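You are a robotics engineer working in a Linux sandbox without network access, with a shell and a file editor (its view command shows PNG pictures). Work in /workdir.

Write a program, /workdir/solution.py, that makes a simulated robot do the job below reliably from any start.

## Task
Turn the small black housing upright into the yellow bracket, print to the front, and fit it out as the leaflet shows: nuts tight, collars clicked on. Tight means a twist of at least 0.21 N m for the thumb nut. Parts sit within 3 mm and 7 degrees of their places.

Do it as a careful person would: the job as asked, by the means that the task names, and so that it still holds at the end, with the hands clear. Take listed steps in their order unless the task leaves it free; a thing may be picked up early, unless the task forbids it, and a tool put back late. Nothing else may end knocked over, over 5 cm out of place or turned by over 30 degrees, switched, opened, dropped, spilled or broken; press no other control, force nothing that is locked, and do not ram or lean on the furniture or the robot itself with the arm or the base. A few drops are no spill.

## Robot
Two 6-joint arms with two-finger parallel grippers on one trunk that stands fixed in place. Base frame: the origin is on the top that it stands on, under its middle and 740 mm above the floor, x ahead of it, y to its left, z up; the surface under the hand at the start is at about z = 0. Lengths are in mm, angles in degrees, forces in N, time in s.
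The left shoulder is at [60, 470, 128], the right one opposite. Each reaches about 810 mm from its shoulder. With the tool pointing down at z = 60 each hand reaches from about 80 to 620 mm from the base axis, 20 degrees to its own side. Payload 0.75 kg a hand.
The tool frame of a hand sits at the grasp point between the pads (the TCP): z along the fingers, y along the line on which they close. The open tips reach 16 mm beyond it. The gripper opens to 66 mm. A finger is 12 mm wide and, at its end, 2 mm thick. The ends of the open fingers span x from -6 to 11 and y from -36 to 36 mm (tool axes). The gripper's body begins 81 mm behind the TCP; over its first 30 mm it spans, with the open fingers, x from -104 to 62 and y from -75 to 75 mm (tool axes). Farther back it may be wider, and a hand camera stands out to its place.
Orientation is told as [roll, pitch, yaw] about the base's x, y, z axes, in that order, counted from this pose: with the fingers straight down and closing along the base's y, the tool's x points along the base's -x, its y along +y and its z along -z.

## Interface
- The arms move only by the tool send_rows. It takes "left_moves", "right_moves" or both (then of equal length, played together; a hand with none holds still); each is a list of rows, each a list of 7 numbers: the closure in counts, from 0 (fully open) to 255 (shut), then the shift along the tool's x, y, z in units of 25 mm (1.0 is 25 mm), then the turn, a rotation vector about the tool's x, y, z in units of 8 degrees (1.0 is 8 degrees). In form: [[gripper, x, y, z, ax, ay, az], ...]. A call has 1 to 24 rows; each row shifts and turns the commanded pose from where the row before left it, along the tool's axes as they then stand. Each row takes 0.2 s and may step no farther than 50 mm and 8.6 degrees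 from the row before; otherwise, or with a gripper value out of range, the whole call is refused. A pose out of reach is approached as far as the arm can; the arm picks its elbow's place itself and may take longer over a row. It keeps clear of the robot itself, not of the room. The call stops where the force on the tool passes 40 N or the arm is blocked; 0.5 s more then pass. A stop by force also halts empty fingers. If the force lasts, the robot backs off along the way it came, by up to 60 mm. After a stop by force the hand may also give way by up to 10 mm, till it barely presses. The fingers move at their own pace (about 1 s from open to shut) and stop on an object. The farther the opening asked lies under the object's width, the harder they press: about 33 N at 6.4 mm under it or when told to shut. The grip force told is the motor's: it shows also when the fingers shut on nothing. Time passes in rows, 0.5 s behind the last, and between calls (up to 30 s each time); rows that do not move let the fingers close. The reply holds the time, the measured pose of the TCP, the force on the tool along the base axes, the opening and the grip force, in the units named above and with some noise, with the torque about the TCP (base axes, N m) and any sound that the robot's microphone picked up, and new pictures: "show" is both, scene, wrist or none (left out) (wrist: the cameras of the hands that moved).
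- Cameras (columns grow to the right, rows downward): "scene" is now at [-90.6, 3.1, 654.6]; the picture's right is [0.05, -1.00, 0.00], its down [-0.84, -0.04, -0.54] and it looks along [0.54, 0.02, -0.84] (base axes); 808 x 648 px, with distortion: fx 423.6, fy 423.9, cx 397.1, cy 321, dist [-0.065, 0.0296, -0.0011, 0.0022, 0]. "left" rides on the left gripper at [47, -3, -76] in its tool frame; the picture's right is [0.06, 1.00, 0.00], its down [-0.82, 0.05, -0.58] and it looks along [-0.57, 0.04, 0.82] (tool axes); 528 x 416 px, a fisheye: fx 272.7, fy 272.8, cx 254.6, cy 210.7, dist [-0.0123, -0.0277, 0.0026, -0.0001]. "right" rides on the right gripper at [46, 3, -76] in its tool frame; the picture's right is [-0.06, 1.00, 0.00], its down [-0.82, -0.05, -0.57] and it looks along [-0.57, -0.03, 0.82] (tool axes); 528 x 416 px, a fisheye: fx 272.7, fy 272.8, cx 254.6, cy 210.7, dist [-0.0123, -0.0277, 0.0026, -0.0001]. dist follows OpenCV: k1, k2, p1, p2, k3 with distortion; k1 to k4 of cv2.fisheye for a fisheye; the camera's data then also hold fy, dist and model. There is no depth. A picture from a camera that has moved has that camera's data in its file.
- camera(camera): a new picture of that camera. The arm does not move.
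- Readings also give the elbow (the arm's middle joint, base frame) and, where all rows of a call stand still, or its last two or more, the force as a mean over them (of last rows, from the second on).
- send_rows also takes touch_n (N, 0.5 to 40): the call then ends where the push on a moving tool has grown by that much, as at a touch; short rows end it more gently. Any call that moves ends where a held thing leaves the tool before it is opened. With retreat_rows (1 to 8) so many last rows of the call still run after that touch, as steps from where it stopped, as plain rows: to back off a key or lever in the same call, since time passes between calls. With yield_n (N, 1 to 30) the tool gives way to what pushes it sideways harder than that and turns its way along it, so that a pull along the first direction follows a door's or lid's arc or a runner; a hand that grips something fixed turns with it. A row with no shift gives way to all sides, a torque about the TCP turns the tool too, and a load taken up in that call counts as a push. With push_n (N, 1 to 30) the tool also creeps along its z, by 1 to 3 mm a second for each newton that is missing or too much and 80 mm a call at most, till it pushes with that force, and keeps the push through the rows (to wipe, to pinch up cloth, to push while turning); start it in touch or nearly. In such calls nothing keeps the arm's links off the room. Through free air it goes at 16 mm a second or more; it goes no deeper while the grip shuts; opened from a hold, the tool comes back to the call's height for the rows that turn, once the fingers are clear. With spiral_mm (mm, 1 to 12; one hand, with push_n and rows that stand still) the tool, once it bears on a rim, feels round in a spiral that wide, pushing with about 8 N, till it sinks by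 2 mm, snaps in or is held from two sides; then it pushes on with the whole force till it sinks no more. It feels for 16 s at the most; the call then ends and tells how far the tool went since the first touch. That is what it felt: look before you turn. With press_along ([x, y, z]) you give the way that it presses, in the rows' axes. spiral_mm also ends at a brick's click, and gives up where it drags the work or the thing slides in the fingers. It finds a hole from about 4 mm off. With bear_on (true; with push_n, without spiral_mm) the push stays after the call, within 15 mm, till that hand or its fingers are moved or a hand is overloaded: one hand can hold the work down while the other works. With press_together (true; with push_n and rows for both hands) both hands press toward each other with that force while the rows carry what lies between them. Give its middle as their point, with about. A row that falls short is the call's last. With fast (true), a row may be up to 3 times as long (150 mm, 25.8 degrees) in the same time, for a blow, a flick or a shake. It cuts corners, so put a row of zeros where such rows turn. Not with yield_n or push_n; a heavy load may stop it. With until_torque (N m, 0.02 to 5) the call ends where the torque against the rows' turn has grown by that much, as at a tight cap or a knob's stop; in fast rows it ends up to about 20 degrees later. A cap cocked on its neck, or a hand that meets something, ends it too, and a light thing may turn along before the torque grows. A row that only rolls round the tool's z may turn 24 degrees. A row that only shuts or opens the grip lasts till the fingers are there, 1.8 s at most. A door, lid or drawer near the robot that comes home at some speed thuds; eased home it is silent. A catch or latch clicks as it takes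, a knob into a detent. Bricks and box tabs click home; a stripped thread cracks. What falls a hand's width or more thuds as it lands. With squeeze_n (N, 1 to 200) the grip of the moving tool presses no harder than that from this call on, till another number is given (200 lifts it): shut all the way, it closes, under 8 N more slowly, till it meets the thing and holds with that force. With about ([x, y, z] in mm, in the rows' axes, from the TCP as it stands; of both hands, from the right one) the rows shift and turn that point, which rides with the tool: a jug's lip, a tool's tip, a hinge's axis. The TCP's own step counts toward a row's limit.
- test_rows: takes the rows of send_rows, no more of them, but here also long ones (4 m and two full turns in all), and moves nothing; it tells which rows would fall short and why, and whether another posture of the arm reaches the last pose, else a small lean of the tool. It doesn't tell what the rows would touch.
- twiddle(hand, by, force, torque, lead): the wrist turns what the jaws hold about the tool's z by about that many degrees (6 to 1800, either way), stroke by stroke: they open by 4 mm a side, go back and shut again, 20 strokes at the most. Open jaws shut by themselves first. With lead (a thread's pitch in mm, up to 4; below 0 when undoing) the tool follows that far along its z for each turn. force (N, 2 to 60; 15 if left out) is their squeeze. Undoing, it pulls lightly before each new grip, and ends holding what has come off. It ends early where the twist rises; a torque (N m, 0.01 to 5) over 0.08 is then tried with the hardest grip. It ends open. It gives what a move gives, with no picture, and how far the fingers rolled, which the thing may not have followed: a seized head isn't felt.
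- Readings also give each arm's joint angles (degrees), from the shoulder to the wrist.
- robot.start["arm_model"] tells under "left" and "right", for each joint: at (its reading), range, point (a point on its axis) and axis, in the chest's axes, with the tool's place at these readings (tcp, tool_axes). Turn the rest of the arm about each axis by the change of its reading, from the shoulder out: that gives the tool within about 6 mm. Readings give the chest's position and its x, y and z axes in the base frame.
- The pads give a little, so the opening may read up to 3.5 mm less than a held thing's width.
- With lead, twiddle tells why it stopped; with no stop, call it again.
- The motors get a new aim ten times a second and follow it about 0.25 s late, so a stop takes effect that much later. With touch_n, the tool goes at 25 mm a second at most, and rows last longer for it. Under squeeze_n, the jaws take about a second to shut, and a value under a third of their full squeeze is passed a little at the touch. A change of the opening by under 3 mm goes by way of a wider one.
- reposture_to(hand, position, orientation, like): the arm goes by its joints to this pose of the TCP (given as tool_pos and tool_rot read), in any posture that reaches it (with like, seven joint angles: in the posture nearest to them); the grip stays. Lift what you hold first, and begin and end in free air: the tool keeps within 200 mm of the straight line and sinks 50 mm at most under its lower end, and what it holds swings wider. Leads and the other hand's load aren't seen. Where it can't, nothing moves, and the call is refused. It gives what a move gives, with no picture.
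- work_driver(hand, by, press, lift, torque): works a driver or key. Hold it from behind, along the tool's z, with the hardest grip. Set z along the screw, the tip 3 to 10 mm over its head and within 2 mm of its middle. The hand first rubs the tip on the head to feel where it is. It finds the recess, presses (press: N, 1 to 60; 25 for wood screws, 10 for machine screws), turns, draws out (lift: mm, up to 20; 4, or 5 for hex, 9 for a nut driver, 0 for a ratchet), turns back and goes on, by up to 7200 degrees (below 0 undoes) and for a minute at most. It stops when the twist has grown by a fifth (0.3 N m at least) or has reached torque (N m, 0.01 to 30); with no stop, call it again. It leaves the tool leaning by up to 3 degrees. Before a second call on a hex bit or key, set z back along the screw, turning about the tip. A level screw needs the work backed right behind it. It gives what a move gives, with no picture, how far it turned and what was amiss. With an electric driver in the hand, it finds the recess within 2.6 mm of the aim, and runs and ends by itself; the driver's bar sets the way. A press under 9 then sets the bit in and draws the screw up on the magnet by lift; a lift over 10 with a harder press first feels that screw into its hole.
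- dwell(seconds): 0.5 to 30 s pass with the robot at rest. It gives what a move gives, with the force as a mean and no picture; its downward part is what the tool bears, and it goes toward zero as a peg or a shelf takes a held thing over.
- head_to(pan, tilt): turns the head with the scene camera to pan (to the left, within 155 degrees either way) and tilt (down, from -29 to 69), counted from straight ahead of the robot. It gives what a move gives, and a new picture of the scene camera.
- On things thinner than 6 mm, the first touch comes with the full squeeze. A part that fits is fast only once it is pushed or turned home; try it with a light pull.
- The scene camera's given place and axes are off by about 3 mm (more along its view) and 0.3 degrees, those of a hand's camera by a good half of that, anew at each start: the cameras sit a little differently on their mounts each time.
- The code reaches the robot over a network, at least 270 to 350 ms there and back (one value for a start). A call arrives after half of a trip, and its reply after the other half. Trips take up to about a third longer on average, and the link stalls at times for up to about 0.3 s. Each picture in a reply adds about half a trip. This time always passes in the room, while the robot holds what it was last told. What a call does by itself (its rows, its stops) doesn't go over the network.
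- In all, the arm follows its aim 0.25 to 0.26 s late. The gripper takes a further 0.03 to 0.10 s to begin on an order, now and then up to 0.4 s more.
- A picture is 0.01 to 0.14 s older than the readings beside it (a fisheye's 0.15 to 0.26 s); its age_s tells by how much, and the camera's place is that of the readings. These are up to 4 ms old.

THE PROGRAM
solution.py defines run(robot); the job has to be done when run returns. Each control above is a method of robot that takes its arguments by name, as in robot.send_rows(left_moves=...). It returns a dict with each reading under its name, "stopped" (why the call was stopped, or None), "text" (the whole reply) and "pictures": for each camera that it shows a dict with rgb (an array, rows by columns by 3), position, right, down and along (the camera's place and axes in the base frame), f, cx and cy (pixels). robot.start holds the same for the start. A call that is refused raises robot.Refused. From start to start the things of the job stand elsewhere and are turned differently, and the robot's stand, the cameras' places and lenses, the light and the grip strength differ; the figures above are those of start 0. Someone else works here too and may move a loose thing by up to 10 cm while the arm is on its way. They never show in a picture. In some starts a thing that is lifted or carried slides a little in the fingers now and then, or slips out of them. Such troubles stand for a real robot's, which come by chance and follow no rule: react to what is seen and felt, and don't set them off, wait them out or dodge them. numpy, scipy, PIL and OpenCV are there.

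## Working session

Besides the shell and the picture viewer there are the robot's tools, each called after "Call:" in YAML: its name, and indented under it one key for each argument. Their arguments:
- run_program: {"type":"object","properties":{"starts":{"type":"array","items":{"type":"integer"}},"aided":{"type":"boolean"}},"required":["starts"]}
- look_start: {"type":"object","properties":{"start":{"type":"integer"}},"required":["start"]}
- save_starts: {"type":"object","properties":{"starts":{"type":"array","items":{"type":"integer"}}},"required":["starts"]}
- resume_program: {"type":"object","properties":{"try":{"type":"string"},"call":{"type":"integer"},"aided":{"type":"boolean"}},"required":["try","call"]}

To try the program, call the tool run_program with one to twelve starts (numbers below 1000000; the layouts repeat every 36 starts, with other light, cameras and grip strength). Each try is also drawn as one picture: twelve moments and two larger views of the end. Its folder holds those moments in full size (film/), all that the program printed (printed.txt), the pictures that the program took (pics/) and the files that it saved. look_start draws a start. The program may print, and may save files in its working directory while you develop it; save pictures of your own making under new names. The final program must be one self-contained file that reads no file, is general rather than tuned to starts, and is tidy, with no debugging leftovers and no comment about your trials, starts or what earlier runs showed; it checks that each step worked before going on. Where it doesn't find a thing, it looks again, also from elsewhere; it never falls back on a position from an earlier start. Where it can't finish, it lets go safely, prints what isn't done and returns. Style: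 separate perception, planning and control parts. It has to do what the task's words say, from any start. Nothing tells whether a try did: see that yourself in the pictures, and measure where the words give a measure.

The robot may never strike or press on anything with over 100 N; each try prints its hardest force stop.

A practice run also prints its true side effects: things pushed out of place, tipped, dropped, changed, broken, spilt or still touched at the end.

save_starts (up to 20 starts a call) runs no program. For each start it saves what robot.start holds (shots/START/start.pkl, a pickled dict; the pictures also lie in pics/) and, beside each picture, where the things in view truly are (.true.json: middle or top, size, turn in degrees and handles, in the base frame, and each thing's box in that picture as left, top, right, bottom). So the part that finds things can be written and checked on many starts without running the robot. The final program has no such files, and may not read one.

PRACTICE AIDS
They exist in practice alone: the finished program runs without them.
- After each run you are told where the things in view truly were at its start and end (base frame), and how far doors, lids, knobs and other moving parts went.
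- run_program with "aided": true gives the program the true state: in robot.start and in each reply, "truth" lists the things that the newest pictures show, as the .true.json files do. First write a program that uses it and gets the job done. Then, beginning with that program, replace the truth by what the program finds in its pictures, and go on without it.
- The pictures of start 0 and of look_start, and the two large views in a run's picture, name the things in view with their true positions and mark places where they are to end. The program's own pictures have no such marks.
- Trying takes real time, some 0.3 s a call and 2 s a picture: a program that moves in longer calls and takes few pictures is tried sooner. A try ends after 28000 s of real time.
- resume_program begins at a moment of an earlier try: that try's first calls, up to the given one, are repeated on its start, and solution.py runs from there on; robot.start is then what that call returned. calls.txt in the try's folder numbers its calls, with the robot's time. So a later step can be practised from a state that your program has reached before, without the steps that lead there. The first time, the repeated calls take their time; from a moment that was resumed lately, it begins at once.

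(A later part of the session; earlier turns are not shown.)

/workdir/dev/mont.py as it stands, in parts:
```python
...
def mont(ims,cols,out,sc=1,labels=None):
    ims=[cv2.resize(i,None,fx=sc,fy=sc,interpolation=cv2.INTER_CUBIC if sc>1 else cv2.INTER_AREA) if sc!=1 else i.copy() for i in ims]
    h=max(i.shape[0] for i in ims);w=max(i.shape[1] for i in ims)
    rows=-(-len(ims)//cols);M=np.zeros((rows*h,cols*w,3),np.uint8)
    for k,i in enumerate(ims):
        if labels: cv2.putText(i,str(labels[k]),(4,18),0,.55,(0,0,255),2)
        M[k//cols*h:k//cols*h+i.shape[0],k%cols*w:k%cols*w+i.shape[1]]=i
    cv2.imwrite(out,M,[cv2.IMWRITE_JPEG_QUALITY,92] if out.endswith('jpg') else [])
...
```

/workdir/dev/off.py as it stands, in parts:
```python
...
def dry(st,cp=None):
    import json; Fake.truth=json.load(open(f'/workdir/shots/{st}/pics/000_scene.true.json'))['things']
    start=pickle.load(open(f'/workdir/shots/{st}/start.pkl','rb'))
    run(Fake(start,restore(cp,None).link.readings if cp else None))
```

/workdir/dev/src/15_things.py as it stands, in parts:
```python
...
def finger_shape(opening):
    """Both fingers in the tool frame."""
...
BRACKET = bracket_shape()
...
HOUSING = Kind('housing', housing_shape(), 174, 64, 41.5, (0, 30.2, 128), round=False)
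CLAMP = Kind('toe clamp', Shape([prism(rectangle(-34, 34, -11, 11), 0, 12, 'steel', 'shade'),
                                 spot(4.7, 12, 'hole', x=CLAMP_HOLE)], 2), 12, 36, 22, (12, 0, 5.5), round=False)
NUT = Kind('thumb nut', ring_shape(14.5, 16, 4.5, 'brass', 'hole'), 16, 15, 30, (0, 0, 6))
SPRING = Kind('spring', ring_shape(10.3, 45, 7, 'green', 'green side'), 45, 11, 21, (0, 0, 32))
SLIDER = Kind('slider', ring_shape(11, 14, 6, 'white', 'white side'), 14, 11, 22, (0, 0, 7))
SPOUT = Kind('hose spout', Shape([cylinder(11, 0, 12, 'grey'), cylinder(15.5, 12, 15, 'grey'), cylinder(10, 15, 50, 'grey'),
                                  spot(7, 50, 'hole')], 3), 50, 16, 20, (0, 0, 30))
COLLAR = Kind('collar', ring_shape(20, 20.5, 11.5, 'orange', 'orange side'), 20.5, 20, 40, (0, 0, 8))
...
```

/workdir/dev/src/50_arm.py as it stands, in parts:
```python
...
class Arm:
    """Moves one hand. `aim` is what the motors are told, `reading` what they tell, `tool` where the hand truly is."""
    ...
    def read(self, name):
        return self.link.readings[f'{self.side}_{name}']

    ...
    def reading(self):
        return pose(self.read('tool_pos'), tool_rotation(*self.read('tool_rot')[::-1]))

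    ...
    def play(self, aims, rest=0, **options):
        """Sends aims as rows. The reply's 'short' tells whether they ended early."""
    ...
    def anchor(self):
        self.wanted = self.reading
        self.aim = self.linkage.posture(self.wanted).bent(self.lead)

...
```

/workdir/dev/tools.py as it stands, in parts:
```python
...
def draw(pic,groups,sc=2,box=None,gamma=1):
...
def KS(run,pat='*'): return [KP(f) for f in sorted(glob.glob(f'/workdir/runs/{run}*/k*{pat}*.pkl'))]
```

```bash
cd /workdir/dev; cat exp/h.py exp/x5.py b.sh off.py pre.py tools.py mont.py models.py
```

```text
# ---------------- development harness ----------------
import pickle, time, os, traceback
np.set_printoptions(suppress=True, precision=1, linewidth=200)
_LOG = open('log.txt', 'a', buffering=1)
def log(*a):
    print(f'[{Spy.n}]', *a, file=_LOG)
class Spy:
    n = 0
    calls = []
    pics = 0
    def __init__(self, robot):
        self.robot = robot; self.start = robot.start; self.Refused = robot.Refused; self.truth = robot.start.get('truth')
    def __getattr__(self, name):
        def call(**k):
            r = getattr(self.robot, name)(**k)
            Spy.n += 1
            if r.get('truth') is not None: self.truth = r['truth']
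            extra = [l for l in r['text'].split('\n') if l.strip() and not l.startswith(('t:', 'left_', 'right_', 'chest', 'head pan', 'left joints allow', 'right joints allow'))]
            opts = {a: b for a, b in k.items() if not a.endswith('_moves')}
            if name != 'camera' and (extra or opts or r.get('stopped')): log('   ', name, opts, r.get('stopped') or '', *extra)
            Spy.calls.append((Spy.n, name, k, {a: b for a, b in r.items() if a != 'pictures'}))
            return r
        return call
def keep(picture, tag, **more):
    d = dict(rgb=picture.rgb, pose=picture.pose, focal=picture.focal, middle=picture.middle, k=picture.k, fisheye=picture.fisheye,
             tool=getattr(picture, 'tool', None), reading=getattr(picture, 'reading', None), **more)
    pickle.dump(d, open(f'k{Spy.n:04d}_{tag}.pkl', 'wb'))
AIMS = []
_play = Arm.play
def play(self, aims, rest=0, **o):
    before = self.aim
    r = _play(self, aims, rest, **o)
    AIMS.append(dict(n=Spy.n, side=self.side, before=before, aims=list(aims), aim=self.aim, reading=self.reading, q=self.read('joint angles'), F=self.read('force'), T=self.read('torque'), rest=rest, short=r['short'], t=r['t'], o=o))
    return r
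Arm.play = play
def finish():
    pickle.dump(dict(calls=Spy.calls, aims=AIMS), open('calls.pkl', 'wb'))
def truth_thing(t):
    kind = {'small black housing': HOUSING, 'green spring': SPRING, 'white slider': SLIDER, 'toe clamp': CLAMP, 'grey hose spout': SPOUT, 'thumb nut': NUT, 'orange collar': COLLAR}.get(t['name'])
    if kind is None: return None
    if kind is HOUSING and t['tilt'] > 45: return Thing(kind, pose(t['centre'], turn([0, 0, t['yaw'] + 90]) @ turn([0, 90, 0])) @ pose([0, 0, -87]))
    return Thing(kind, pose([*t['centre'][:2], t['foot_top_z'][0]], turn([0, 0, t['yaw']])))
def quick_bracket(p):
    t = p.tone
    m = ((t[..., 2] > 0.85) & (t[..., 1] < 0.55) & (t[..., 1] > 0.1)).astype('uint8')
    n, lab, st, cen = cv2.connectedComponentsWithStats(m)
    i = 1 + np.argmax(st[1:, 4])
    c = p.on_plane(cen[i], 28)
    F = pose([c[0], c[1], 0])
    for search in (14, 0):
        f = fit_edges(p, [(BRACKET, F)], [], F[:3, 3], [10, 10, .01, .01, .01, 3], search=search, reaches=(4, 3, 2, 1.5))
        F = f.motion @ F
    log('bracket', F[:3, 3], round(heading(F[:3, 0]), 2), f.score)
    return F
def checkpoint(name, state):
    link = state.link; robot = link.robot; link.robot = None
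    readings = link.readings; link.readings = {k: v for k, v in readings.items() if k != 'pictures'}
    import io
    class P(pickle.Pickler):
        def persistent_id(self, o):
            for k, v in globals().items():
                if o is v and isinstance(o, (Kind, Shape, type)) and k.isidentifier() and (not isinstance(o, type) or o.__module__ == Arm.__module__): return k
    with open(f'cp_{name}.pkl', 'wb') as f: P(f).dump((Spy.n, state))
    link.robot = robot; link.readings = readings
    log('CHECKPOINT', name)
def restore(path, robot):
    class U(pickle.Unpickler):
        def persistent_load(self, k): return globals()[k]
    Spy.n, state = U(open(path, 'rb')).load()
    state.link.robot = robot
    return state
def run(robot):
    try: experiment(Spy(robot))
    except Exception: log(traceback.format_exc()); print(traceback.format_exc()[-1200:])
    finally: finish()

def truth_survey(job):
    p = job.link.picture('scene'); tr = job.link.robot.truth; keep(p, 'scene', truth=tr)
    b = job.bench
    if b.bracket is None:
        b.bracket = quick_bracket(p)
        for t in tr:
            if t['name'] == 'leaflet': b.leaflet = pose([*t['centre'][:2], 0], turn([0, 0, t['yaw'] + 90])) @ pose([-96.5, 0, 0])
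        b.loose = [t for t in map(truth_thing, tr) if t]
    log('TRUTH', [(t['name'][-6:], t['centre'], t['yaw'], t['tilt']) for t in tr if t['centre'][2] > 40 and t['name'] != 'leaflet' or t['tilt']])
def where(a, tool, tag):
    log(tag, 'off', difference(a.tool, tool), 'F', a.read('force'), 'T', a.read('torque'), 'w', a.opening, 't', a.link.readings['t'])
def done(job, step, thing, frame):
    job.bench.loose.remove(thing); thing.pose = frame; job.bench.fitted[step.name] = thing
def start_job(robot):
    job = Job(robot)
    for a in job.arms.values(): a.follow(leg(a.tool, parking_pose(a.linkage))); a.parked = True
    truth_survey(job)
    for s in ('right', 'left'): job.calibrate(job.arms[s])
    return job
def simple(job, step, beyond=7):
    arm, goal = job.bring(step); thing = arm.held
    tool = job.align(arm, step, goal)
    checkpoint(step.name.replace(' ', '_') + '_over', job)
    arm.press(tool, beyond); where(arm, tool, 'pressed')
    job.measure_load(arm, job.observe(arm))
    done(job, step, thing, arm.tool @ arm.in_hand if thing.kind is HOUSING else goal)
    job.let_go(arm, thing.kind.height - thing.kind.grip[2] + 25)
    checkpoint(step.name.replace(' ', '_'), job)
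def experiment(robot):
    job = start_job(robot); steps = assembly_steps()
    for step in steps[:3]: simple(job, step)
    job.park(); truth_survey(job)
    step = steps[3]
    arm, goal = job.bring(step); thing = arm.held
    tool = job.align(arm, step, goal)
    checkpoint('nut_over', job)
    arm.press(tool, 7); where(arm, tool, 'pressed'); keep(arm.look(), 'nuton')
    checkpoint('nut_on', job)
    for by in (90, 360, 1800):
        r = job.link.call('twiddle', hand=arm.side, by=by, force=15, torque=0.3, lead=1.25); where(arm, tool, 'twiddled')
        keep(arm.look(), 'tw'); truth_survey(job)
#!/bin/bash
cd /workdir/dev; cat src/*.py exp/h.py "$@" > /workdir/solution.py; python3 -m py_compile /workdir/solution.py
# offline: load solution.py's namespace, with a kinematic fake robot
import os,sys; os.makedirs('/tmp/off',exist_ok=True); os.chdir('/tmp/off'); open('log.txt','w')
exec(compile(open('/workdir/solution.py').read(),'/workdir/solution.py','exec'))
class Fake:
    Refused=ValueError
    def __init__(s,start,readings=None):
        s.start=start; s.r={k:v for k,v in (readings or start).items() if k!='pictures'}
        s.P={h:pose(s.r[h+'_tool_pos'],tool_rotation(*s.r[h+'_tool_rot'][::-1])) for h in('left','right')}
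        s.M={h:inverse(pose(start[h+'_tool_pos'],tool_rotation(*start[h+'_tool_rot'][::-1])))@Picture(start['pictures'][h]).pose for h in s.P}
    def reply(s):
        for h,P in s.P.items(): s.r[h+'_tool_pos']=list(P[:3,3]); s.r[h+'_tool_rot']=list(tool_angles(P)[::-1])
        return dict(s.r,text='',stopped=None,pictures={})
    def send_rows(s,**k):
        for h in s.P:
            for r in k.get(h+'_moves',[]):
                assert 0<=r[0]<=255 and np.linalg.norm(r[1:4])<=2 and (np.linalg.norm(r[4:])<=8.6/8 or not any(r[1:6]) and abs(r[6])<=3),r
                s.P[h]=s.P[h]@pose(np.array(r[1:4])*25,turn(np.array(r[4:])*8)); s.r[h+'_width']=max(s.w[h],66*(1-r[0]/255))
        return s.reply()
    def twiddle(s,**k): return s.reply()
    def dwell(s,**k): return s.reply()
    def camera(s,camera):
        p=dict(s.start['pictures'][camera])
        if camera!='scene':
            C=s.P[camera]@s.M[camera]; p.update(position=C[:3,3],right=C[:3,0],down=C[:3,1],along=C[:3,2],rgb=p['rgb']*0+128)
        return dict(text='',stopped=None,pictures={camera:p},truth=s.truth)
_fit=fit_edges
def fit_edges(p,bodies,*a,**k):
    if not p.fisheye: return _fit(p,bodies,*a,**k)
    return Fit(pose(),1.,100,np.eye(6)*10,np.zeros(6),np.zeros(6))
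_sf=Arm.set_fingers
_pick=Job.pick
def pick(self,arm,thing,*a,**k):
    Fake.w[arm.side]=thing.kind.width; return _pick(self,arm,thing,*a,**k)
Job.pick=pick
Fake.w=dict(left=22,right=22)
def dry(st,cp=None):
    import json; Fake.truth=json.load(open(f'/workdir/shots/{st}/pics/000_scene.true.json'))['things']
    start=pickle.load(open(f'/workdir/shots/{st}/start.pkl','rb'))
    run(Fake(start,restore(cp,None).link.readings if cp else None))
import glob as _g
for _f in sorted(_g.glob('/workdir/dev/src/*.py')): exec(compile(open(_f).read(),_f,'exec'))
exec(open('/workdir/dev/tools.py').read())
import glob,pickle,sys,json,time
sys.path.insert(0,'/workdir/dev')
from mont import mont
np.set_printoptions(suppress=True,precision=2,linewidth=170)
TOOL_DOWN=np.diag([-1.,1.,-1.])
def toolpose(l,h): return pose(l[h+'_tool_pos'],Rotation.from_euler('xyz',l[h+'_tool_rot'],degrees=True).as_matrix()@TOOL_DOWN)
def LP(run,i):
    r=pickle.load(open(glob.glob(f'/workdir/runs/{run}*/p{i:03d}*.pkl')[0],'rb')); h=list(r['pictures'])[0]
    p=Picture(r['pictures'][h]); p.hand=h; p.last=r['last']; p.truth=r.get('truth')
    if h!='scene': p.tool=toolpose(p.last,h); p.width=p.last[h+'_width']
    return p
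def draw(pic,groups,sc=2,box=None,gamma=1):
    im=cv2.resize((255*(pic.rgb[:,:,::-1]/255.)**gamma).astype('uint8'),None,fx=sc,fy=sc,interpolation=cv2.INTER_CUBIC)
    for bodies,others,*kw in groups:
        o=visible_outline(pic,bodies,others,*kw)
        if len(o.points)==0: continue
        px=pic.project(o.points); off,q=nearest_edges(pic,px,o,2)
        for (u,v),a,b in zip(px,off,q):
            cv2.circle(im,(int(((u+.5)*sc-.5)*16),int(((v+.5)*sc-.5)*16)),14,(255,255,0) if abs(a)<1.2 and b>.25 else (255,0,255),-1,cv2.LINE_AA,4)
    if box: im=im[int(box[1]*sc):int(box[3]*sc),int(box[0]*sc):int(box[2]*sc)]
    return im
from scipy.spatial import cKDTree
def calibrate(make,P,keys,views,rounds=(4,3,2,2),psig=3.0,clear=3.0,verbose=True):
    """views: dicts pic, frame, others, pivot, spread ; make(P,view)->Shape"""
    P={k:v+(.0137*np.sin(7.3*j+1) if k in keys else 0) for j,(k,v) in enumerate(P.items())}; P0=dict(P); nk=len(keys)
    for v in views: v.setdefault('step',np.zeros(6))
    for reach in rounds:
        cache={}; data=[]
        for v in views:
            key=v.get('key')
            if key not in cache:
                S=make(P,v); cache[key]=(S,[(make({**P,k:P[k]+1e-5},v).points-S.points)/1e-5 for k in keys],cKDTree(S.points))
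            S,D,tree=cache[key]; pic=v['pic']; F=nudge(v['step'],v['pivot'])@v['frame']
            o=visible_outline(pic,[(S,F)],v['others'],clear)
            if len(o.points)<5: data.append(None); continue
            idx=tree.query(carry(inverse(F),o.points))[1]; px=pic.project(o.points); off,q=nearest_edges(pic,px,o,reach)
            Jp=np.stack([((pic.project(carry(F,S.points[idx]+.01*d[idx]))-px)/.01*o.normals).sum(1) for d in D],1)
            Jv=np.stack([((pic.project(carry(nudge(v['step']+.01*a,v['pivot'])@v['frame'],S.points[idx]))-px)/.01*o.normals).sum(1) for a in np.eye(6)],1)
            data.append((Jp,Jv,off,q))
        n=nk+6*len(views); x=np.zeros(n)
        for width in np.geomspace(reach,.6,5):
            H=np.zeros((n,n)); g=np.zeros(n); H[:nk,:nk]=np.eye(nk)/psig**2; g[:nk]=[(P0[k]-P[k])/psig**2 for k in keys]
            for j,(v,d) in enumerate(zip(views,data)):
                s=nk+6*j+np.arange(6); pr=np.asarray(v['spread'],float)**-2.; H[s,s]+=pr; g[s]-=pr*v['step']
                if d is None: continue
                Jp,Jv,off,q=d; I=np.r_[np.arange(nk),s]; J=np.c_[Jp,Jv]; r=off-J@x[I]; w=q/(1+(r/width)**2)**2*min(1,100/len(r))/width**2
                H[np.ix_(I,I)]+=J.T@(w[:,None]*J); g[I]+=J.T@(w*off); v['score']=np.mean((np.abs(r)<1.2)*np.minimum(1,2*q)); v['rms']=np.median(np.abs(r))
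            x=np.linalg.solve(H,g)
        for k,d in zip(keys,x): P[k]+=d
        for j,v in enumerate(views): v['step']=v['step']+x[nk+6*j:][:6]
    sd=np.sqrt(np.diag(np.linalg.inv(H)))
    if verbose: print({k:round(float(P[k]),2) for k in P}); print('sd',dict(zip(keys,[round(float(s),2) for s in sd])))
    return P
def SP(i,c='scene'):
    s=pickle.load(open(f'/workdir/shots/{i}/start.pkl','rb')); p=Picture(s['pictures'][c]); p.hand=c; p.last=s
    p.truth=json.load(open(f'/workdir/shots/{i}/pics/000_{c}.true.json'))['things']
    if c!='scene': p.tool=toolpose(s,c); p.width=s[c+'_width']
    return p
BR=[(300,50),(200,0),(300,-50),(250,0),(150,0),(300,50),(150,50),(250,0),(300,50),(250,0),(300,50),(300,-50),(150,50),(300,50),(150,50),(250,50),(250,0),(250,100),(250,50),(150,0),(250,0),(250,-50),(300,50),(300,50),(250,0),(300,50),(150,0),(250,100),(250,0),(200,0),(300,50),(250,100),(200,50),(200,0),(250,0),(200,-50)]
def KP(f):
    d=pickle.load(open(f,'rb')); p=Picture.__new__(Picture); p.__dict__.update(d)
    p.smooth=cv2.GaussianBlur(p.rgb.astype(np.float32),(0,0),0.6); p.tone=tone(p.smooth); p.name=f.split('/')[-1][:-4]
    return p
def KS(run,pat='*'): return [KP(f) for f in sorted(glob.glob(f'/workdir/runs/{run}*/k*{pat}*.pkl'))]
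import sys,cv2,numpy as np,pickle
def load(f):
    if f.endswith('.pkl'):
        r=pickle.load(open(f,'rb')); p=r if 'rgb' in r else list(r['pictures'].values())[0]; return p['rgb'][:,:,::-1].copy()
    return cv2.imread(f)
def mont(ims,cols,out,sc=1,labels=None):
    ims=[cv2.resize(i,None,fx=sc,fy=sc,interpolation=cv2.INTER_CUBIC if sc>1 else cv2.INTER_AREA) if sc!=1 else i.copy() for i in ims]
    h=max(i.shape[0] for i in ims);w=max(i.shape[1] for i in ims)
    rows=-(-len(ims)//cols);M=np.zeros((rows*h,cols*w,3),np.uint8)
    for k,i in enumerate(ims):
        if labels: cv2.putText(i,str(labels[k]),(4,18),0,.55,(0,0,255),2)
        M[k//cols*h:k//cols*h+i.shape[0],k%cols*w:k%cols*w+i.shape[1]]=i
    cv2.imwrite(out,M,[cv2.IMWRITE_JPEG_QUALITY,92] if out.endswith('jpg') else [])
if __name__=='__main__':
    cols=int(sys.argv[1]);sc=float(sys.argv[2]);fs=sys.argv[3:]
    mont([load(f) for f in fs],cols,'/workdir/dev/v.jpg',sc,[f.split('/')[-1][:-4] for f in fs])
def bracket(p):
    S=[prism(rectangle(-p['W'],p['W'],-p['L'],p['L']),0,p['T'],'yellow')]
    for s in(-1,1):
        S.append(prism(rectangle(-p['pw'],p['pw'],s*p['p0'],s*p['p1']),p['T'],p['ph'],'yellow'))
        S.append(prism(rectangle(-p['ww'],p['ww'],s*p['w0'],s*p['w1']),p['T'],p['wh'],'yellow'))
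        S.append(prism(rectangle(s*p['wi'],s*p['ww'],-p['w0'],p['w0']),p['T'],p['wh2'],'yellow'))
        S.append(cylinder(p['sr'],p['ph'],p['sh'],'steel','steel',y=s*p['sy']))
        for t in(-1,1):
            S.append(spot(p['scr'],p['T'],'steel',s*p['sb'],t*p['sa']))
            S.append(prism(rectangle(t*p['g0'],t*p['g1'],s*p['gy0'],s*p['gy1']),p['ph'],p['gh'],'yellow'))
    return Shape(S,4)
PB=dict(W=49.2,L=134.4,T=11.5,sa=35.6,sb=120,pw=15.2,p0=65.8,p1=122,ph=59.5,sy=104.8,sh=88,ww=24.5,w0=51.5,w1=64.6,wh=52,wh2=52,wi=20,sr=3.7,scr=4.5,g0=12,g1=15,gy0=67,gy1=77,gh=63)
def fingers(p,w):
    S=[]
    for s in(-1,1):
        y=lambda v:s*(w/2+v)
        S.append(Solid([(p['n'],y(p['y0']),16),(p['f'],y(p['y0']),16),(p['f'],y(2.2),16),(p['n'],y(2.2),16)],
                       [(p['nx'],y(5),-45),(p['fx'],y(p['fy']),-45),(p['fx'],y(p['oy']),-45),(p['nx'],y(p['oy']),-45)],'finger'))
        S.append(prism(rectangle(-25,25,y(7.5),y(45)),-75,-45,'finger'))
    return Shape(S,3)
PF=dict(n=8.3,f=-1.7,y0=.5,nx=20.3,fx=-25,fy=7.3,oy=29.5)
def housing(p):
    w,t=p['w'],p['t']
    body=arc(w-p['r1'],p['r1'],p['r1'],270,360,5)+[(w,p['hs']),(-w,p['hs'])]+arc(-w+p['r2'],p['r2'],p['r2'],180,270,10)
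    S=[slab(body,-t,t,'black','black'),slab(rectangle(p['ti'],w,p['hs'],p['h1']),-t,t,'black','black'),slab(rectangle(-w,p['si'],p['hs'],p['h2']),-t,t,'black','black'),
       cylinder(p['rb'],p['h1'],p['b1'],'black','black',y=p['y1']),cylinder(p['rb'],p['h2'],p['b2'],'black','black',y=p['y2']),
       spot(p['rh'],p['b1'],'hole',p['y1']),spot(p['rh'],p['b2'],'hole',p['y2']),
       slab(rectangle(-p['lw'],p['lw'],p['l0'],p['l1']),-p['lt'],p['lt'],'black','black'),
       slab(rectangle(p['fy0'],p['fy1'],p['fz0'],p['fz1']),-t-.01,-t+.1,'orange','orange')]
    for s,zs in((1,('z1','z2','z3')),(-1,('z1','z2'))):
        for z in zs: S.append(slab(rectangle(s*(w-1),s*(w+p['tt']),p[z]-p['th'],p[z]+p['th']),-p['tw'],p['tw'],'orange','orange'))
    return Shape(S,3)
PH=dict(w=50,t=19,r1=6,r2=35,hs=84,ti=11,si=-11,h1=159,h2=103,rb=15,b1=174,b2=118,y1=30.5,y2=-30.5,rh=11.5,lw=64,l0=40,l1=46,lt=10,fy0=-40,fy1=40,fz0=45,fz1=77,z1=63,z2=90,z3=145,th=6,tw=7,tt=2)
def lying(t): return pose(t['centre'],turn([0,0,t['yaw']+90])@turn([0,90,0]))@pose([0,0,-87])
def part(k,p):
    if k=='collar': return Shape([cylinder(p['r'],0,p['h'],'orange'),spot(p['ri'],p['h'],'orange side')],3)
    if k=='nut': return Shape([cylinder(p['r'],0,p['h'],'brass'),spot(p['ri'],p['h'],'hole')],3)
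    if k=='spring': return Shape([cylinder(p['r'],0,p['h'],'green'),spot(p['ri'],p['h'],'green side')],3)
    if k=='slider': return Shape([cylinder(p['r'],0,p['h'],'white'),spot(p['ri'],p['h'],'white side')],3)
    if k=='spout': return Shape([cylinder(p['r0'],0,p['f0'],'grey'),cylinder(p['rf'],p['f0'],p['f1'],'grey'),cylinder(p['r'],p['f1'],p['h'],'grey'),spot(p['ri'],p['h'],'hole')],3)
    if k=='clamp': return Shape([prism(rectangle(-p['l'],p['l'],-p['w'],p['w']),0,p['h'],'steel','shade'),spot(p['ri'],p['h'],'hole',0,p['hx'])],2)
PP=dict(collar=dict(r=20,h=20.5,ri=11.5),nut=dict(r=14.5,h=16,ri=4.5),spring=dict(r=10.3,h=45,ri=7),slider=dict(r=11,h=14,ri=6),spout=dict(r0=11,f0=12,f1=15,rf=15.5,r=10,h=50,ri=7),clamp=dict(l=34,w=11,h=12,ri=4.7,hx=-22))
```

```bash
cd /workdir/dev; python3 - <<'E'
import re
s=open('off.py').read()
s=s.replace("_fit=fit_edges","""_follow=Arm.follow
def follow(self,path,free=True,**o):
    aims=[]
    for tool in path: self.wanted=self.error.reading(tool); aims.append(self.wanted)
    r=self.play(aims,**o)
    if free: self.anchor()
    return r
Arm.follow=follow
_fit=fit_edges""")
open('off.py','w').write(s)
E
./b.sh exp/x5.py; time python3 -c "exec(open('/workdir/dev/off.py').read()); dry(0)"; cut -c1-220 /tmp/off/log.txt | tail -70; ls /workdir /workdir/runs /workdir/start0/pics
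```

```text
[66] localise 1.0 100 [0. 0. 0. 0. 0. 0.]
[66] load 1.0 100 [0. 0. 0. 0. 0. 0.]
[69] CHECKPOINT housing
[69] PLAN right toe clamp [ 527. -281.    0.] [('right', array([0., 0., 0.]), array([301.5, -34.6,  59.5]), 12)]
[73] localise 1.0 100 [0. 0. 0. 0. 0. 0.]
[73] measure toe clamp 1.0 100 [0. 0. 0. 0. 0. 0.]
[76] at grasp [0. 0. 0. 0. 0. 0.]
[78] closed 22 [0. 0. 0. 0. 0. 0.]
[82] localise 1.0 100 [0. 0. 0. 0. 0. 0.]
[82] load 1.0 100 [0. 0. 0. 0. 0. 0.]
[84] hover [ 0.  0.  0. -0.  0. -0.]
[86] localise 1.0 100 [0. 0. 0. 0. 0. 0.]
[86] load 1.0 100 [0. 0. 0. 0. 0. 0.]
[87] hover [ 0.  0.  0. -0.  0. -0.]
[87] steered [  0.   -0.  -34.5]
[87] CHECKPOINT right_toe_clamp_over
[88] pressed off [ 0.  0. -7.  0. -0.  0.] F [-0.7, 0.4, 0.4] T [0.01, -0.01, -0.03] w 22 t 0.0
[90] localise 1.0 100 [0. 0. 0. 0. 0. 0.]
[90] load 1.0 100 [0. 0. 0. 0. 0. 0.]
[93] CHECKPOINT right_toe_clamp
[93] PLAN left toe clamp [397.  63.   0.] [('left', array([180.,  12.,   0.]), array([350., 320.,   0.]), 16), ('left', array([ 0., 12.,  0.]), array([301.7, 133.8,  59.5]), 15)]
[97] localise 1.0 100 [0. 0. 0. 0. 0. 0.]
[97] measure toe clamp 1.0 100 [0. 0. 0. 0. 0. 0.]
[100] at grasp [ 0.  0.  0.  0. -0. -0.]
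[102] closed 22 [ 0.  0.  0.  0. -0. -0.]
[106] localise 1.0 100 [0. 0. 0. 0. 0. 0.]
[106] load 1.0 100 [0. 0. 0. 0. 0. 0.]
[109] down [ 0.  0. -7. -0. -0. -0.] [0.5, 0.3, 0.0]
[112] PLAN left toe clamp [350. 320.   0.] [('left', array([ 0., 12.,  0.]), array([301.7, 133.8,  59.5]), 15)]
[116] localise 1.0 100 [0. 0. 0. 0. 0. 0.]
[116] measure toe clamp 1.0 100 [0. 0. 0. 0. 0. 0.]
[119] at grasp [0. 0. 0. 0. 0. 0.]
[121] closed 22 [0. 0. 0. 0. 0. 0.]
[126] localise 1.0 100 [0. 0. 0. 0. 0. 0.]
[126] load 1.0 100 [0. 0. 0. 0. 0. 0.]
[128] hover [ 0.  0.  0.  0. -0.  0.]
[130] localise 1.0 100 [0. 0. 0. 0. 0. 0.]
[130] load 1.0 100 [0. 0. 0. 0. 0. 0.]
[131] hover [0. 0. 0. 0. 0. 0.]
[131] steered [  0.    0.  -34.5]
[131] CHECKPOINT left_toe_clamp_over
[132] pressed off [ 0.  0. -7. -0. -0. -0.] F [0.5, 0.3, 0.0] T [-0.01, 0.03, -0.02] w 22 t 0.0
[134] localise 1.0 100 [0. 0. 0. 0. 0. 0.]
[134] load 1.0 100 [0. 0. 0. 0. 0. 0.]
[137] CHECKPOINT left_toe_clamp
[139] TRUTH [('ousing', [348.0, 332.0, 19.0], -86.0, 90)]
[139] PLAN right thumb nut [ 270. -254.    0.] [('right', array([0., 0., 0.]), array([301.5, -55.6,  86. ]), 4)]
[142] localise 1.0 100 [0. 0. 0. 0. 0. 0.]
[142] measure thumb nut 1.0 100 [0. 0. 0. 0. 0. 0.]
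[145] at grasp [0. 0. 0. 0. 0. 0.]
[147] closed 30 [0. 0. 0. 0. 0. 0.]
[151] localise 1.0 100 [0. 0. 0. 0. 0. 0.]
[151] load 1.0 100 [0. 0. 0. 0. 0. 0.]
[153] hover [0. 0. 0. 0. 0. 0.]
[155] localise 1.0 100 [0. 0. 0. 0. 0. 0.]
[155] load 1.0 100 [0. 0. 0. 0. 0. 0.]
[156] hover [0. 0. 0. 0. 0. 0.]
[156] steered [ 0.  0. -8.]
[156] CHECKPOINT nut_over
[157] pressed off [ 0.  0. -7. -0. -0. -0.] F [-0.7, 0.4, 0.4] T [0.01, -0.01, -0.03] w 30 t 0.0
[158] CHECKPOINT nut_on
[159]     twiddle {'hand': 'right', 'by': 90, 'force': 15, 'torque': 0.3, 'lead': 1.25} 
[159] twiddled off [ 0.  0. -7. -0. -0. -0.] F [-0.7, 0.4, 0.4] T [0.01, -0.01, -0.03] w 30 t 0.0
[161] TRUTH [('ousing', [348.0, 332.0, 19.0], -86.0, 90)]
[162]     twiddle {'hand': 'right', 'by': 360, 'force': 15, 'torque': 0.3, 'lead': 1.25} 
[162] twiddled off [ 0.  0. -7. -0. -0. -0.] F [-0.7, 0.4, 0.4] T [0.01, -0.01, -0.03] w 30 t 0.0
[164] TRUTH [('ousing', [348.0, 332.0, 19.0], -86.0, 90)]
[165]     twiddle {'hand': 'right', 'by': 1800, 'force': 15, 'torque': 0.3, 'lead': 1.25} 
[165] twiddled off [ 0.  0. -7. -0. -0. -0.] F [-0.7, 0.4, 0.4] T [0.01, -0.01, -0.03] w 30 t 0.0
[167] TRUTH [('ousing', [348.0, 332.0, 19.0], -86.0, 90)]
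/workdir:
__pycache__
dev
pics
runs
shots
solution.py
start0

/workdir/runs:
002_start1
004_start0
005_start24
006_start28
006_start3
006_start34
007_start0
008_start0
008_start11
008_start13
008_start2
008_start5
008_start8
009_start0
010_start0

/workdir/start0/pics:
000_left.json
000_left.png
000_right.json
000_right.png
000_scene.json
000_scene.png
real	0m31.719s
user	0m30.506s
sys	0m0.408s
```

View /workdir/start0/pics/000_scene.png

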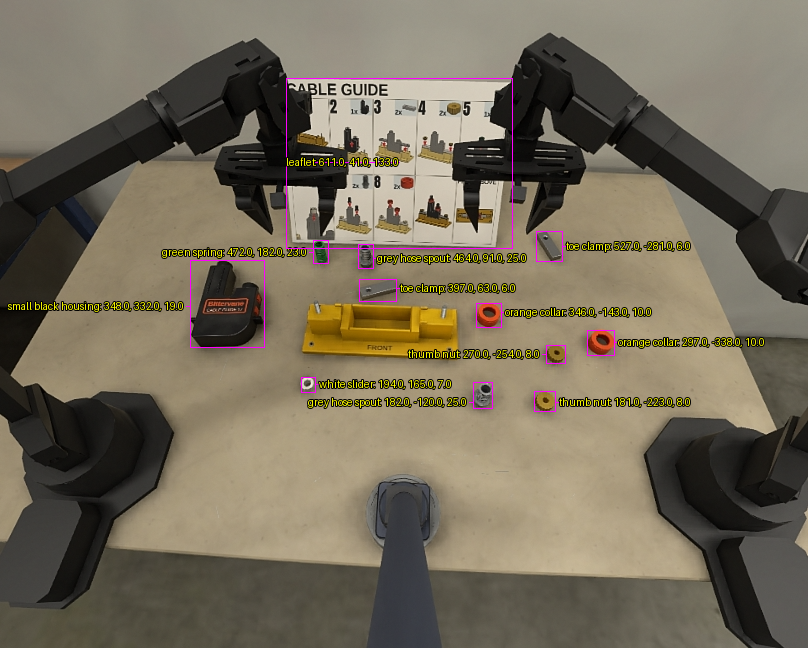

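Call:
run_program:
  starts: [0]
  aided: true

```text
start 0: the program ran to its end; ended at 194 s after 108 calls; force stops 0; side effects: guide toe0 is still touched; picture: runs/011_start0/film.png
truly, at the start (base frame, mm): small black housing middle [348.0, 332.0, 19.0], turned -86.0 degrees; green spring middle [472.0, 182.0, 23.0], turned 52.0 degrees; white slider middle [194.0, 165.0, 7.0], turned -53.0 degrees; toe clamp middle [397.0, 63.0, 6.0], turned 110.0 degrees; grey hose spout middle [182.0, -120.0, 25.0], turned -46.0 degrees; toe clamp middle [527.0, -281.0, 6.0], turned 19.0 degrees; grey hose spout middle [464.0, 91.0, 25.0], turned 99.0 degrees; thumb nut middle [181.0, -223.0, 8.0], turned 100.0 degrees; orange collar middle [346.0, -143.0, 10.0], turned -87.0 degrees; thumb nut middle [270.0, -254.0, 8.0], turned 48.0 degrees; orange collar middle [297.0, -338.0, 10.0], turned -133.0 degrees; leaflet middle [611.0, 41.0, 133.0], turned -89.0 degrees
truly, at the end (base frame, mm): small black housing middle [305.0, 50.0, 99.0], turned -90.0 degrees; green spring middle [472.0, 182.0, 23.0], turned 52.0 degrees; white slider middle [194.0, 165.0, 7.0], turned -53.0 degrees; toe clamp middle [396.0, 63.0, 31.0], turned 110.0 degrees; grey hose spout middle [182.0, -120.0, 25.0], turned -46.0 degrees; toe clamp middle [305.0, -37.0, 82.0], turned -89.0 degrees; grey hose spout middle [464.0, 91.0, 25.0], turned 99.0 degrees; thumb nut middle [181.0, -223.0, 8.0], turned 100.0 degrees; orange collar middle [346.0, -143.0, 10.0], turned -87.0 degrees; thumb nut middle [270.0, -254.0, 8.0], turned 48.0 degrees; orange collar middle [297.0, -338.0, 10.0], turned -133.0 degrees; leaflet middle [611.0, 41.0, 133.0], turned -89.0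 degrees
Traceback (most recent call last):
  File "solution.py", line 1344, in run
    try: experiment(Spy(robot))
         ~~~~~~~~~~^^^^^^^^^^^^
  File "solution.py", line 1378, in experiment
    for step in steps[:3]: simple(job, step)
                           ~~~~~~^^^^^^^^^^^
  File "solution.py", line 1368, in simple
    arm, goal = job.bring(step); thing = arm.held
                ~~~~~~~~~^^^^^^
  File "solution.py", line 1246, in bring
    self.set_down(arm, plan[0].goal)
    ~~~~~~~~~~~~~^^^^^^^^^^^^^^^^^^^
  File "solution.py", line 1225, in set_down
    self.go(arm, shifted(goal, 26 * UP) @ inverse(arm.in_hand), rest=1)
    ~~~~~~~^^^^^^^^^^^^^^^^^^^^^^^^^^^^^^^^^^^^^^^^^^^^^^^^^^^^^^^^^^^^
  File "solution.py", line 1134, in go
    raise Trouble('there is no clear route')
<run_path>.Trouble: there is no clear route
```

```bash
cd /workdir/runs/011_start0; cut -c1-230 log.txt | head -90; ls
```

```text
[3] bracket [301.7  49.6   0. ] -0.06 0.994942144668267
[3] TRUTH [('ousing', [348.0, 332.0, 19.0], -86.0, 90)]
[6] calibrate right [ 44.8   4.  -76.1] 0.97 304 [ 2.1  6.4  4.   0.2 -1.2  1.1]
[9] calibrate right [ 44.9   4.  -76.1] 0.95 192 [ 1.7 -0.7 -0.7 -0.2 -0.7 -0.9]
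[12] calibrate right [ 44.9   4.1 -76.1] 0.98 208 [-0.3 -1.4 -2.3 -0.  -0.4  0.1]
[15] calibrate right [ 44.9   4.1 -76.1] 0.96 349 [-0.3 -0.2  1.2  0.1 -0.   0. ]
[19] calibrate left [ 46.8  -6.4 -80.7] 0.97 246 [ 1.6 -1.3  3.9 -0.5  0.7 -1. ]
[22] calibrate left [ 46.8  -6.5 -80.7] 0.99 296 [-0.7  0.5 -2.1  0.   0.4 -0.3]
[25] calibrate left [ 46.8  -6.5 -80.7] 0.99 202 [ 0.9  2.   1.2 -0.3 -0.6  0.3]
[28] calibrate left [ 46.8  -6.5 -80.7] 0.99 286 [ 0.7 -1.4  1.4 -0.1 -0.   0. ]
[28] PLAN housing [261.2 325.9  19. ] [('left', array([  0., -48.,   0.]), array([290., 320.,   0.]), 11), ('left', array([  0., -10.,   0.]), array([301.7,  49.6,  12. ]), 6)]
[31] localise 0.98 61 [-0.2  1.  -0.6 -0.3 -0.6 -0. ]
[31] measure housing 0.91 281 [-3.4 -2.  -0.7  0.2 -0.1 -0.1]
[34] at grasp [-0.  -0.8  0.  -0.2  0.2 -0. ]
[36] closed 41.2 [-0.2 -0.8  0.2 -0.2  0.3 -0. ]
[40] localise 0.0 8 [-0.8  0.1 -0.9  0.1  0.1 -0.1]
[40] load 0.9 202 [ 1.  -0.9 -0.2 -0.1 -0.3 -0.2]
[43] down [ 4.1 -0.7 -1.8  0.  -0.7 -0.5] [-2.9, 1.1, 8.5]
[46] PLAN housing [294.1 319.3   0. ] [('left', array([  0., -10.,   0.]), array([301.7,  49.6,  12. ]), 6)]
[49] localise 1.0 152 [-0.4  0.5 -0.2 -0.   0.1 -0. ]
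[49] measure housing 0.7 325 [ 0.2 -0.2 -1.8  0.  -0.2 -0. ]
[52] at grasp [-0.9 -0.3 -0.1  0.2  0.   0.3]
[54] closed 41.7 [-0.4 -1.1 -0.1 -0.1 -0.2  0.3]
[58] localise 1.0 278 [-0.   0.8 -0.7 -0.1  0.   0.1]
[58] load 0.49 261 [-0.  -0.6  0.7 -0.4  1.3  0.2]
[60] hover [-0.   0.4  0.8 -0.2 -0.  -0.2]
[62] localise 0.99 259 [ 0.   0.1 -0.1  0.   0.1 -0. ]
[62] load 0.65 265 [ 0.8 -0.2  2.  -0.2 -0.7  0.5]
[63] hover [0.6 0.2 0.3 0.  0.  0.2]
[66] steered [  1.1  -1.1 -47.1]
[66] CHECKPOINT housing_over
[67] pressed off [ 0.7 -0.1 -1.4 -0.7  0.1 -0.1] F [-0.6, -1.0, 12.3] T [0.55, 0.24, 0.07] w 41.1 t 117.5
[69] localise 0.91 289 [-0.2  0.1 -0.4 -0.   0.   0. ]
[69] load 0.7 214 [ 0.3  0.1 -0.4 -0.5  0.1  0.1]
[72] CHECKPOINT housing
[72] PLAN right toe clamp [ 527. -281.    0.] [('right', array([0., 0., 0.]), array([301.6, -34.6,  59.5]), 12)]
[76] localise 0.0 0 [0. 0. 0. 0. 0. 0.]
[76] measure toe clamp 0.76 110 [-4.  -0.6 -0.4  0.1 -0.1 -0.5]
[79] at grasp [-0.4  0.5  0.4 -0.2  0.1  0.1]
[81] closed 21.4 [ 0.3  0.8  0.4  0.  -0.1  0.1]
[85] localise 1.0 110 [-0.5  0.   0.6 -0.4  0.1 -0.6]
[85] load 0.75 91 [ 0.8  0.2 -0.6 -0.1 -1.1 -0.3]
[87] hover [-2.1  0.9  0.   0.1  0.3  0.2]
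[89] localise 0.94 97 [-0.5  0.7  0.1 -0.5 -0.1  0. ]
[89] load 0.78 78 [ 2.6 -0.2 -2.4 -0.1  7.4 -0.6]
[90] hover [-0.4 -1.1 -1.6 -0.3  0.2  0.4]
[92] steered [  0.2  -0.1 -36.2]
[92] CHECKPOINT right_toe_clamp_over
[93] pressed off [-0.1  3.2 18.2  1.7 -1.3 -0.3] F [-0.5, -2.7, 32.8] T [-0.35, 0.19, -0.05] w 20.2 t 162.8
[95] localise 0.81 70 [ 0.2 -0.4 -1.  -0.2  0.4  0.2]
[95] load 0.06 70 [0.7 0.  0.6 0.  0.1 0. ]
[98] CHECKPOINT right_toe_clamp
[98] PLAN left toe clamp [397.  63.   0.] [('left', array([180.,  12.,   0.]), array([150.,  60.,   0.]), 20), ('left', array([ 0., 12.,  0.]), array([301.7, 133.8,  59.5]), 15)]
[102] localise 0.6 35 [-0.5  0.   0.2 -0.1  0.  -0.2]
[102] measure toe clamp 0.87 107 [-2.5 -3.7 -5.  -0.  -0.  -0.3]
[105] at grasp [ 1.   0.1  0.7  0.1 -0.1  0. ]
[107] closed 21.4 [ 0.7  0.6 -1.2  0.1 -0.1 -0. ]
[108] Traceback (most recent call last):
  File "solution.py", line 1344, in run
    try: experiment(Spy(robot))
         ~~~~~~~~~~^^^^^^^^^^^^
  File "solution.py", line 1378, in experiment
    for step in steps[:3]: simple(job, step)
                           ~~~~~~^^^^^^^^^^^
  File "solution.py", line 1368, in simple
    arm, goal = job.bring(step); thing = arm.held
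                ~~~~~~~~~^^^^^^
  File "solution.py", line 1246, in bring
    self.set_down(arm, plan[0].goal)
    ~~~~~~~~~~~~~^^^^^^^^^^^^^^^^^^^
  File "solution.py", line 1225, in set_down
    self.go(arm, shifted(goal, 26 * UP) @ inverse(arm.in_hand), rest=1)
    ~~~~~~~^^^^^^^^^^^^^^^^^^^^^^^^^^^^^^^^^^^^^^^^^^^^^^^^^^^^^^^^^^^^
  File "solution.py", line 1134, in go
    raise Trouble('there is no clear route')
<run_path>.Trouble: there is no clear route

calls.pkl
calls.txt
cp_housing.pkl
cp_housing_over.pkl
cp_right_toe_clamp.pkl
cp_right_toe_clamp_over.pkl
film
film.png
k0003_scene.pkl
k0006_cal.pkl
k0009_cal.pkl
k0012_cal.pkl
k0015_cal.pkl
k0019_cal.pkl
k0022_cal.pkl
k0025_cal.pkl
k0028_cal.pkl
k0031_measure.pkl
k0040_load.pkl
k0049_measure.pkl
k0058_load.pkl
k0062_load.pkl
k0069_load.pkl
k0076_measure.pkl
k0085_load.pkl
k0089_load.pkl
k0095_load.pkl
k0102_measure.pkl
log.txt
pics
printed.txt
solution.py
```

View /workdir/runs/011_start0/film.png

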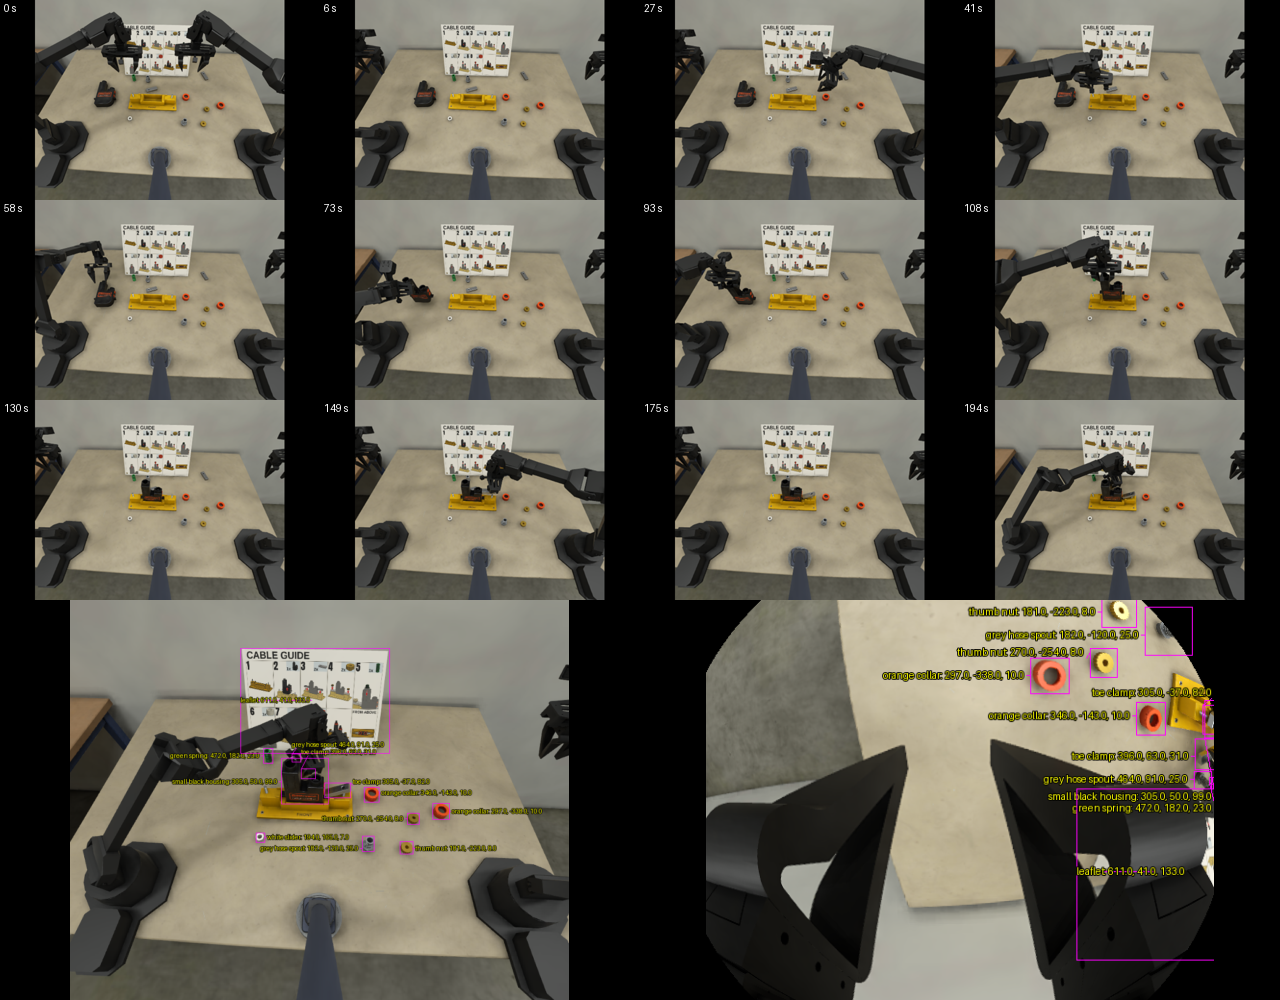

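```bash
cd /workdir/dev; cat > sh.py <<'E'
# show kept pictures with model overlay: sh.py run pat... 
exec(open('/workdir/dev/pre.py').read())
KN={k.name:k for k in (HOUSING,CLAMP,NUT,SPRING,SLIDER,SPOUT,COLLAR)}
def overlay(p,sc=2,box=None,gamma=.7,plain=False):
    g=[]; fing=[(finger_shape(p.w),p.tool)] if getattr(p,'w',None) is not None else []
    B=[(BRACKET,p.B)] if getattr(p,'B',None) is not None else []
    H=[(HOUSING.shape,p.H)] if getattr(p,'H',None) is not None else []
    T=[(KN[p.kind].shape,p.thing)] if getattr(p,'thing',None) is not None else []
    if not plain:
        if B: g.append((B,H+T+fing))
        if H: g.append((H,B+T+fing))
        if T: g.append((T,B+H+fing))
    return draw(p,g,sc,box,gamma)
if __name__=='__main__':
    import argparse; A=argparse.ArgumentParser(); A.add_argument('run'); A.add_argument('pats',nargs='*'); A.add_argument('-s',type=float,default=2); A.add_argument('-c',type=int,default=2); A.add_argument('-b',type=int,nargs=4); A.add_argument('-p',action='store_true'); A.add_argument('-g',type=float,default=.7)
    a=A.parse_args(); ps=[p for pat in a.pats for p in KS(a.run,pat)]
    mont([overlay(p,a.s,a.b,a.g,a.p) for p in ps],a.c,'/workdir/dev/v.jpg',1,[p.name for p in ps])
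E
python3 sh.py 011 0076 0085 0089 0095 -s 2.5 -b 110 60 420 320
```

```text
(no output)
```

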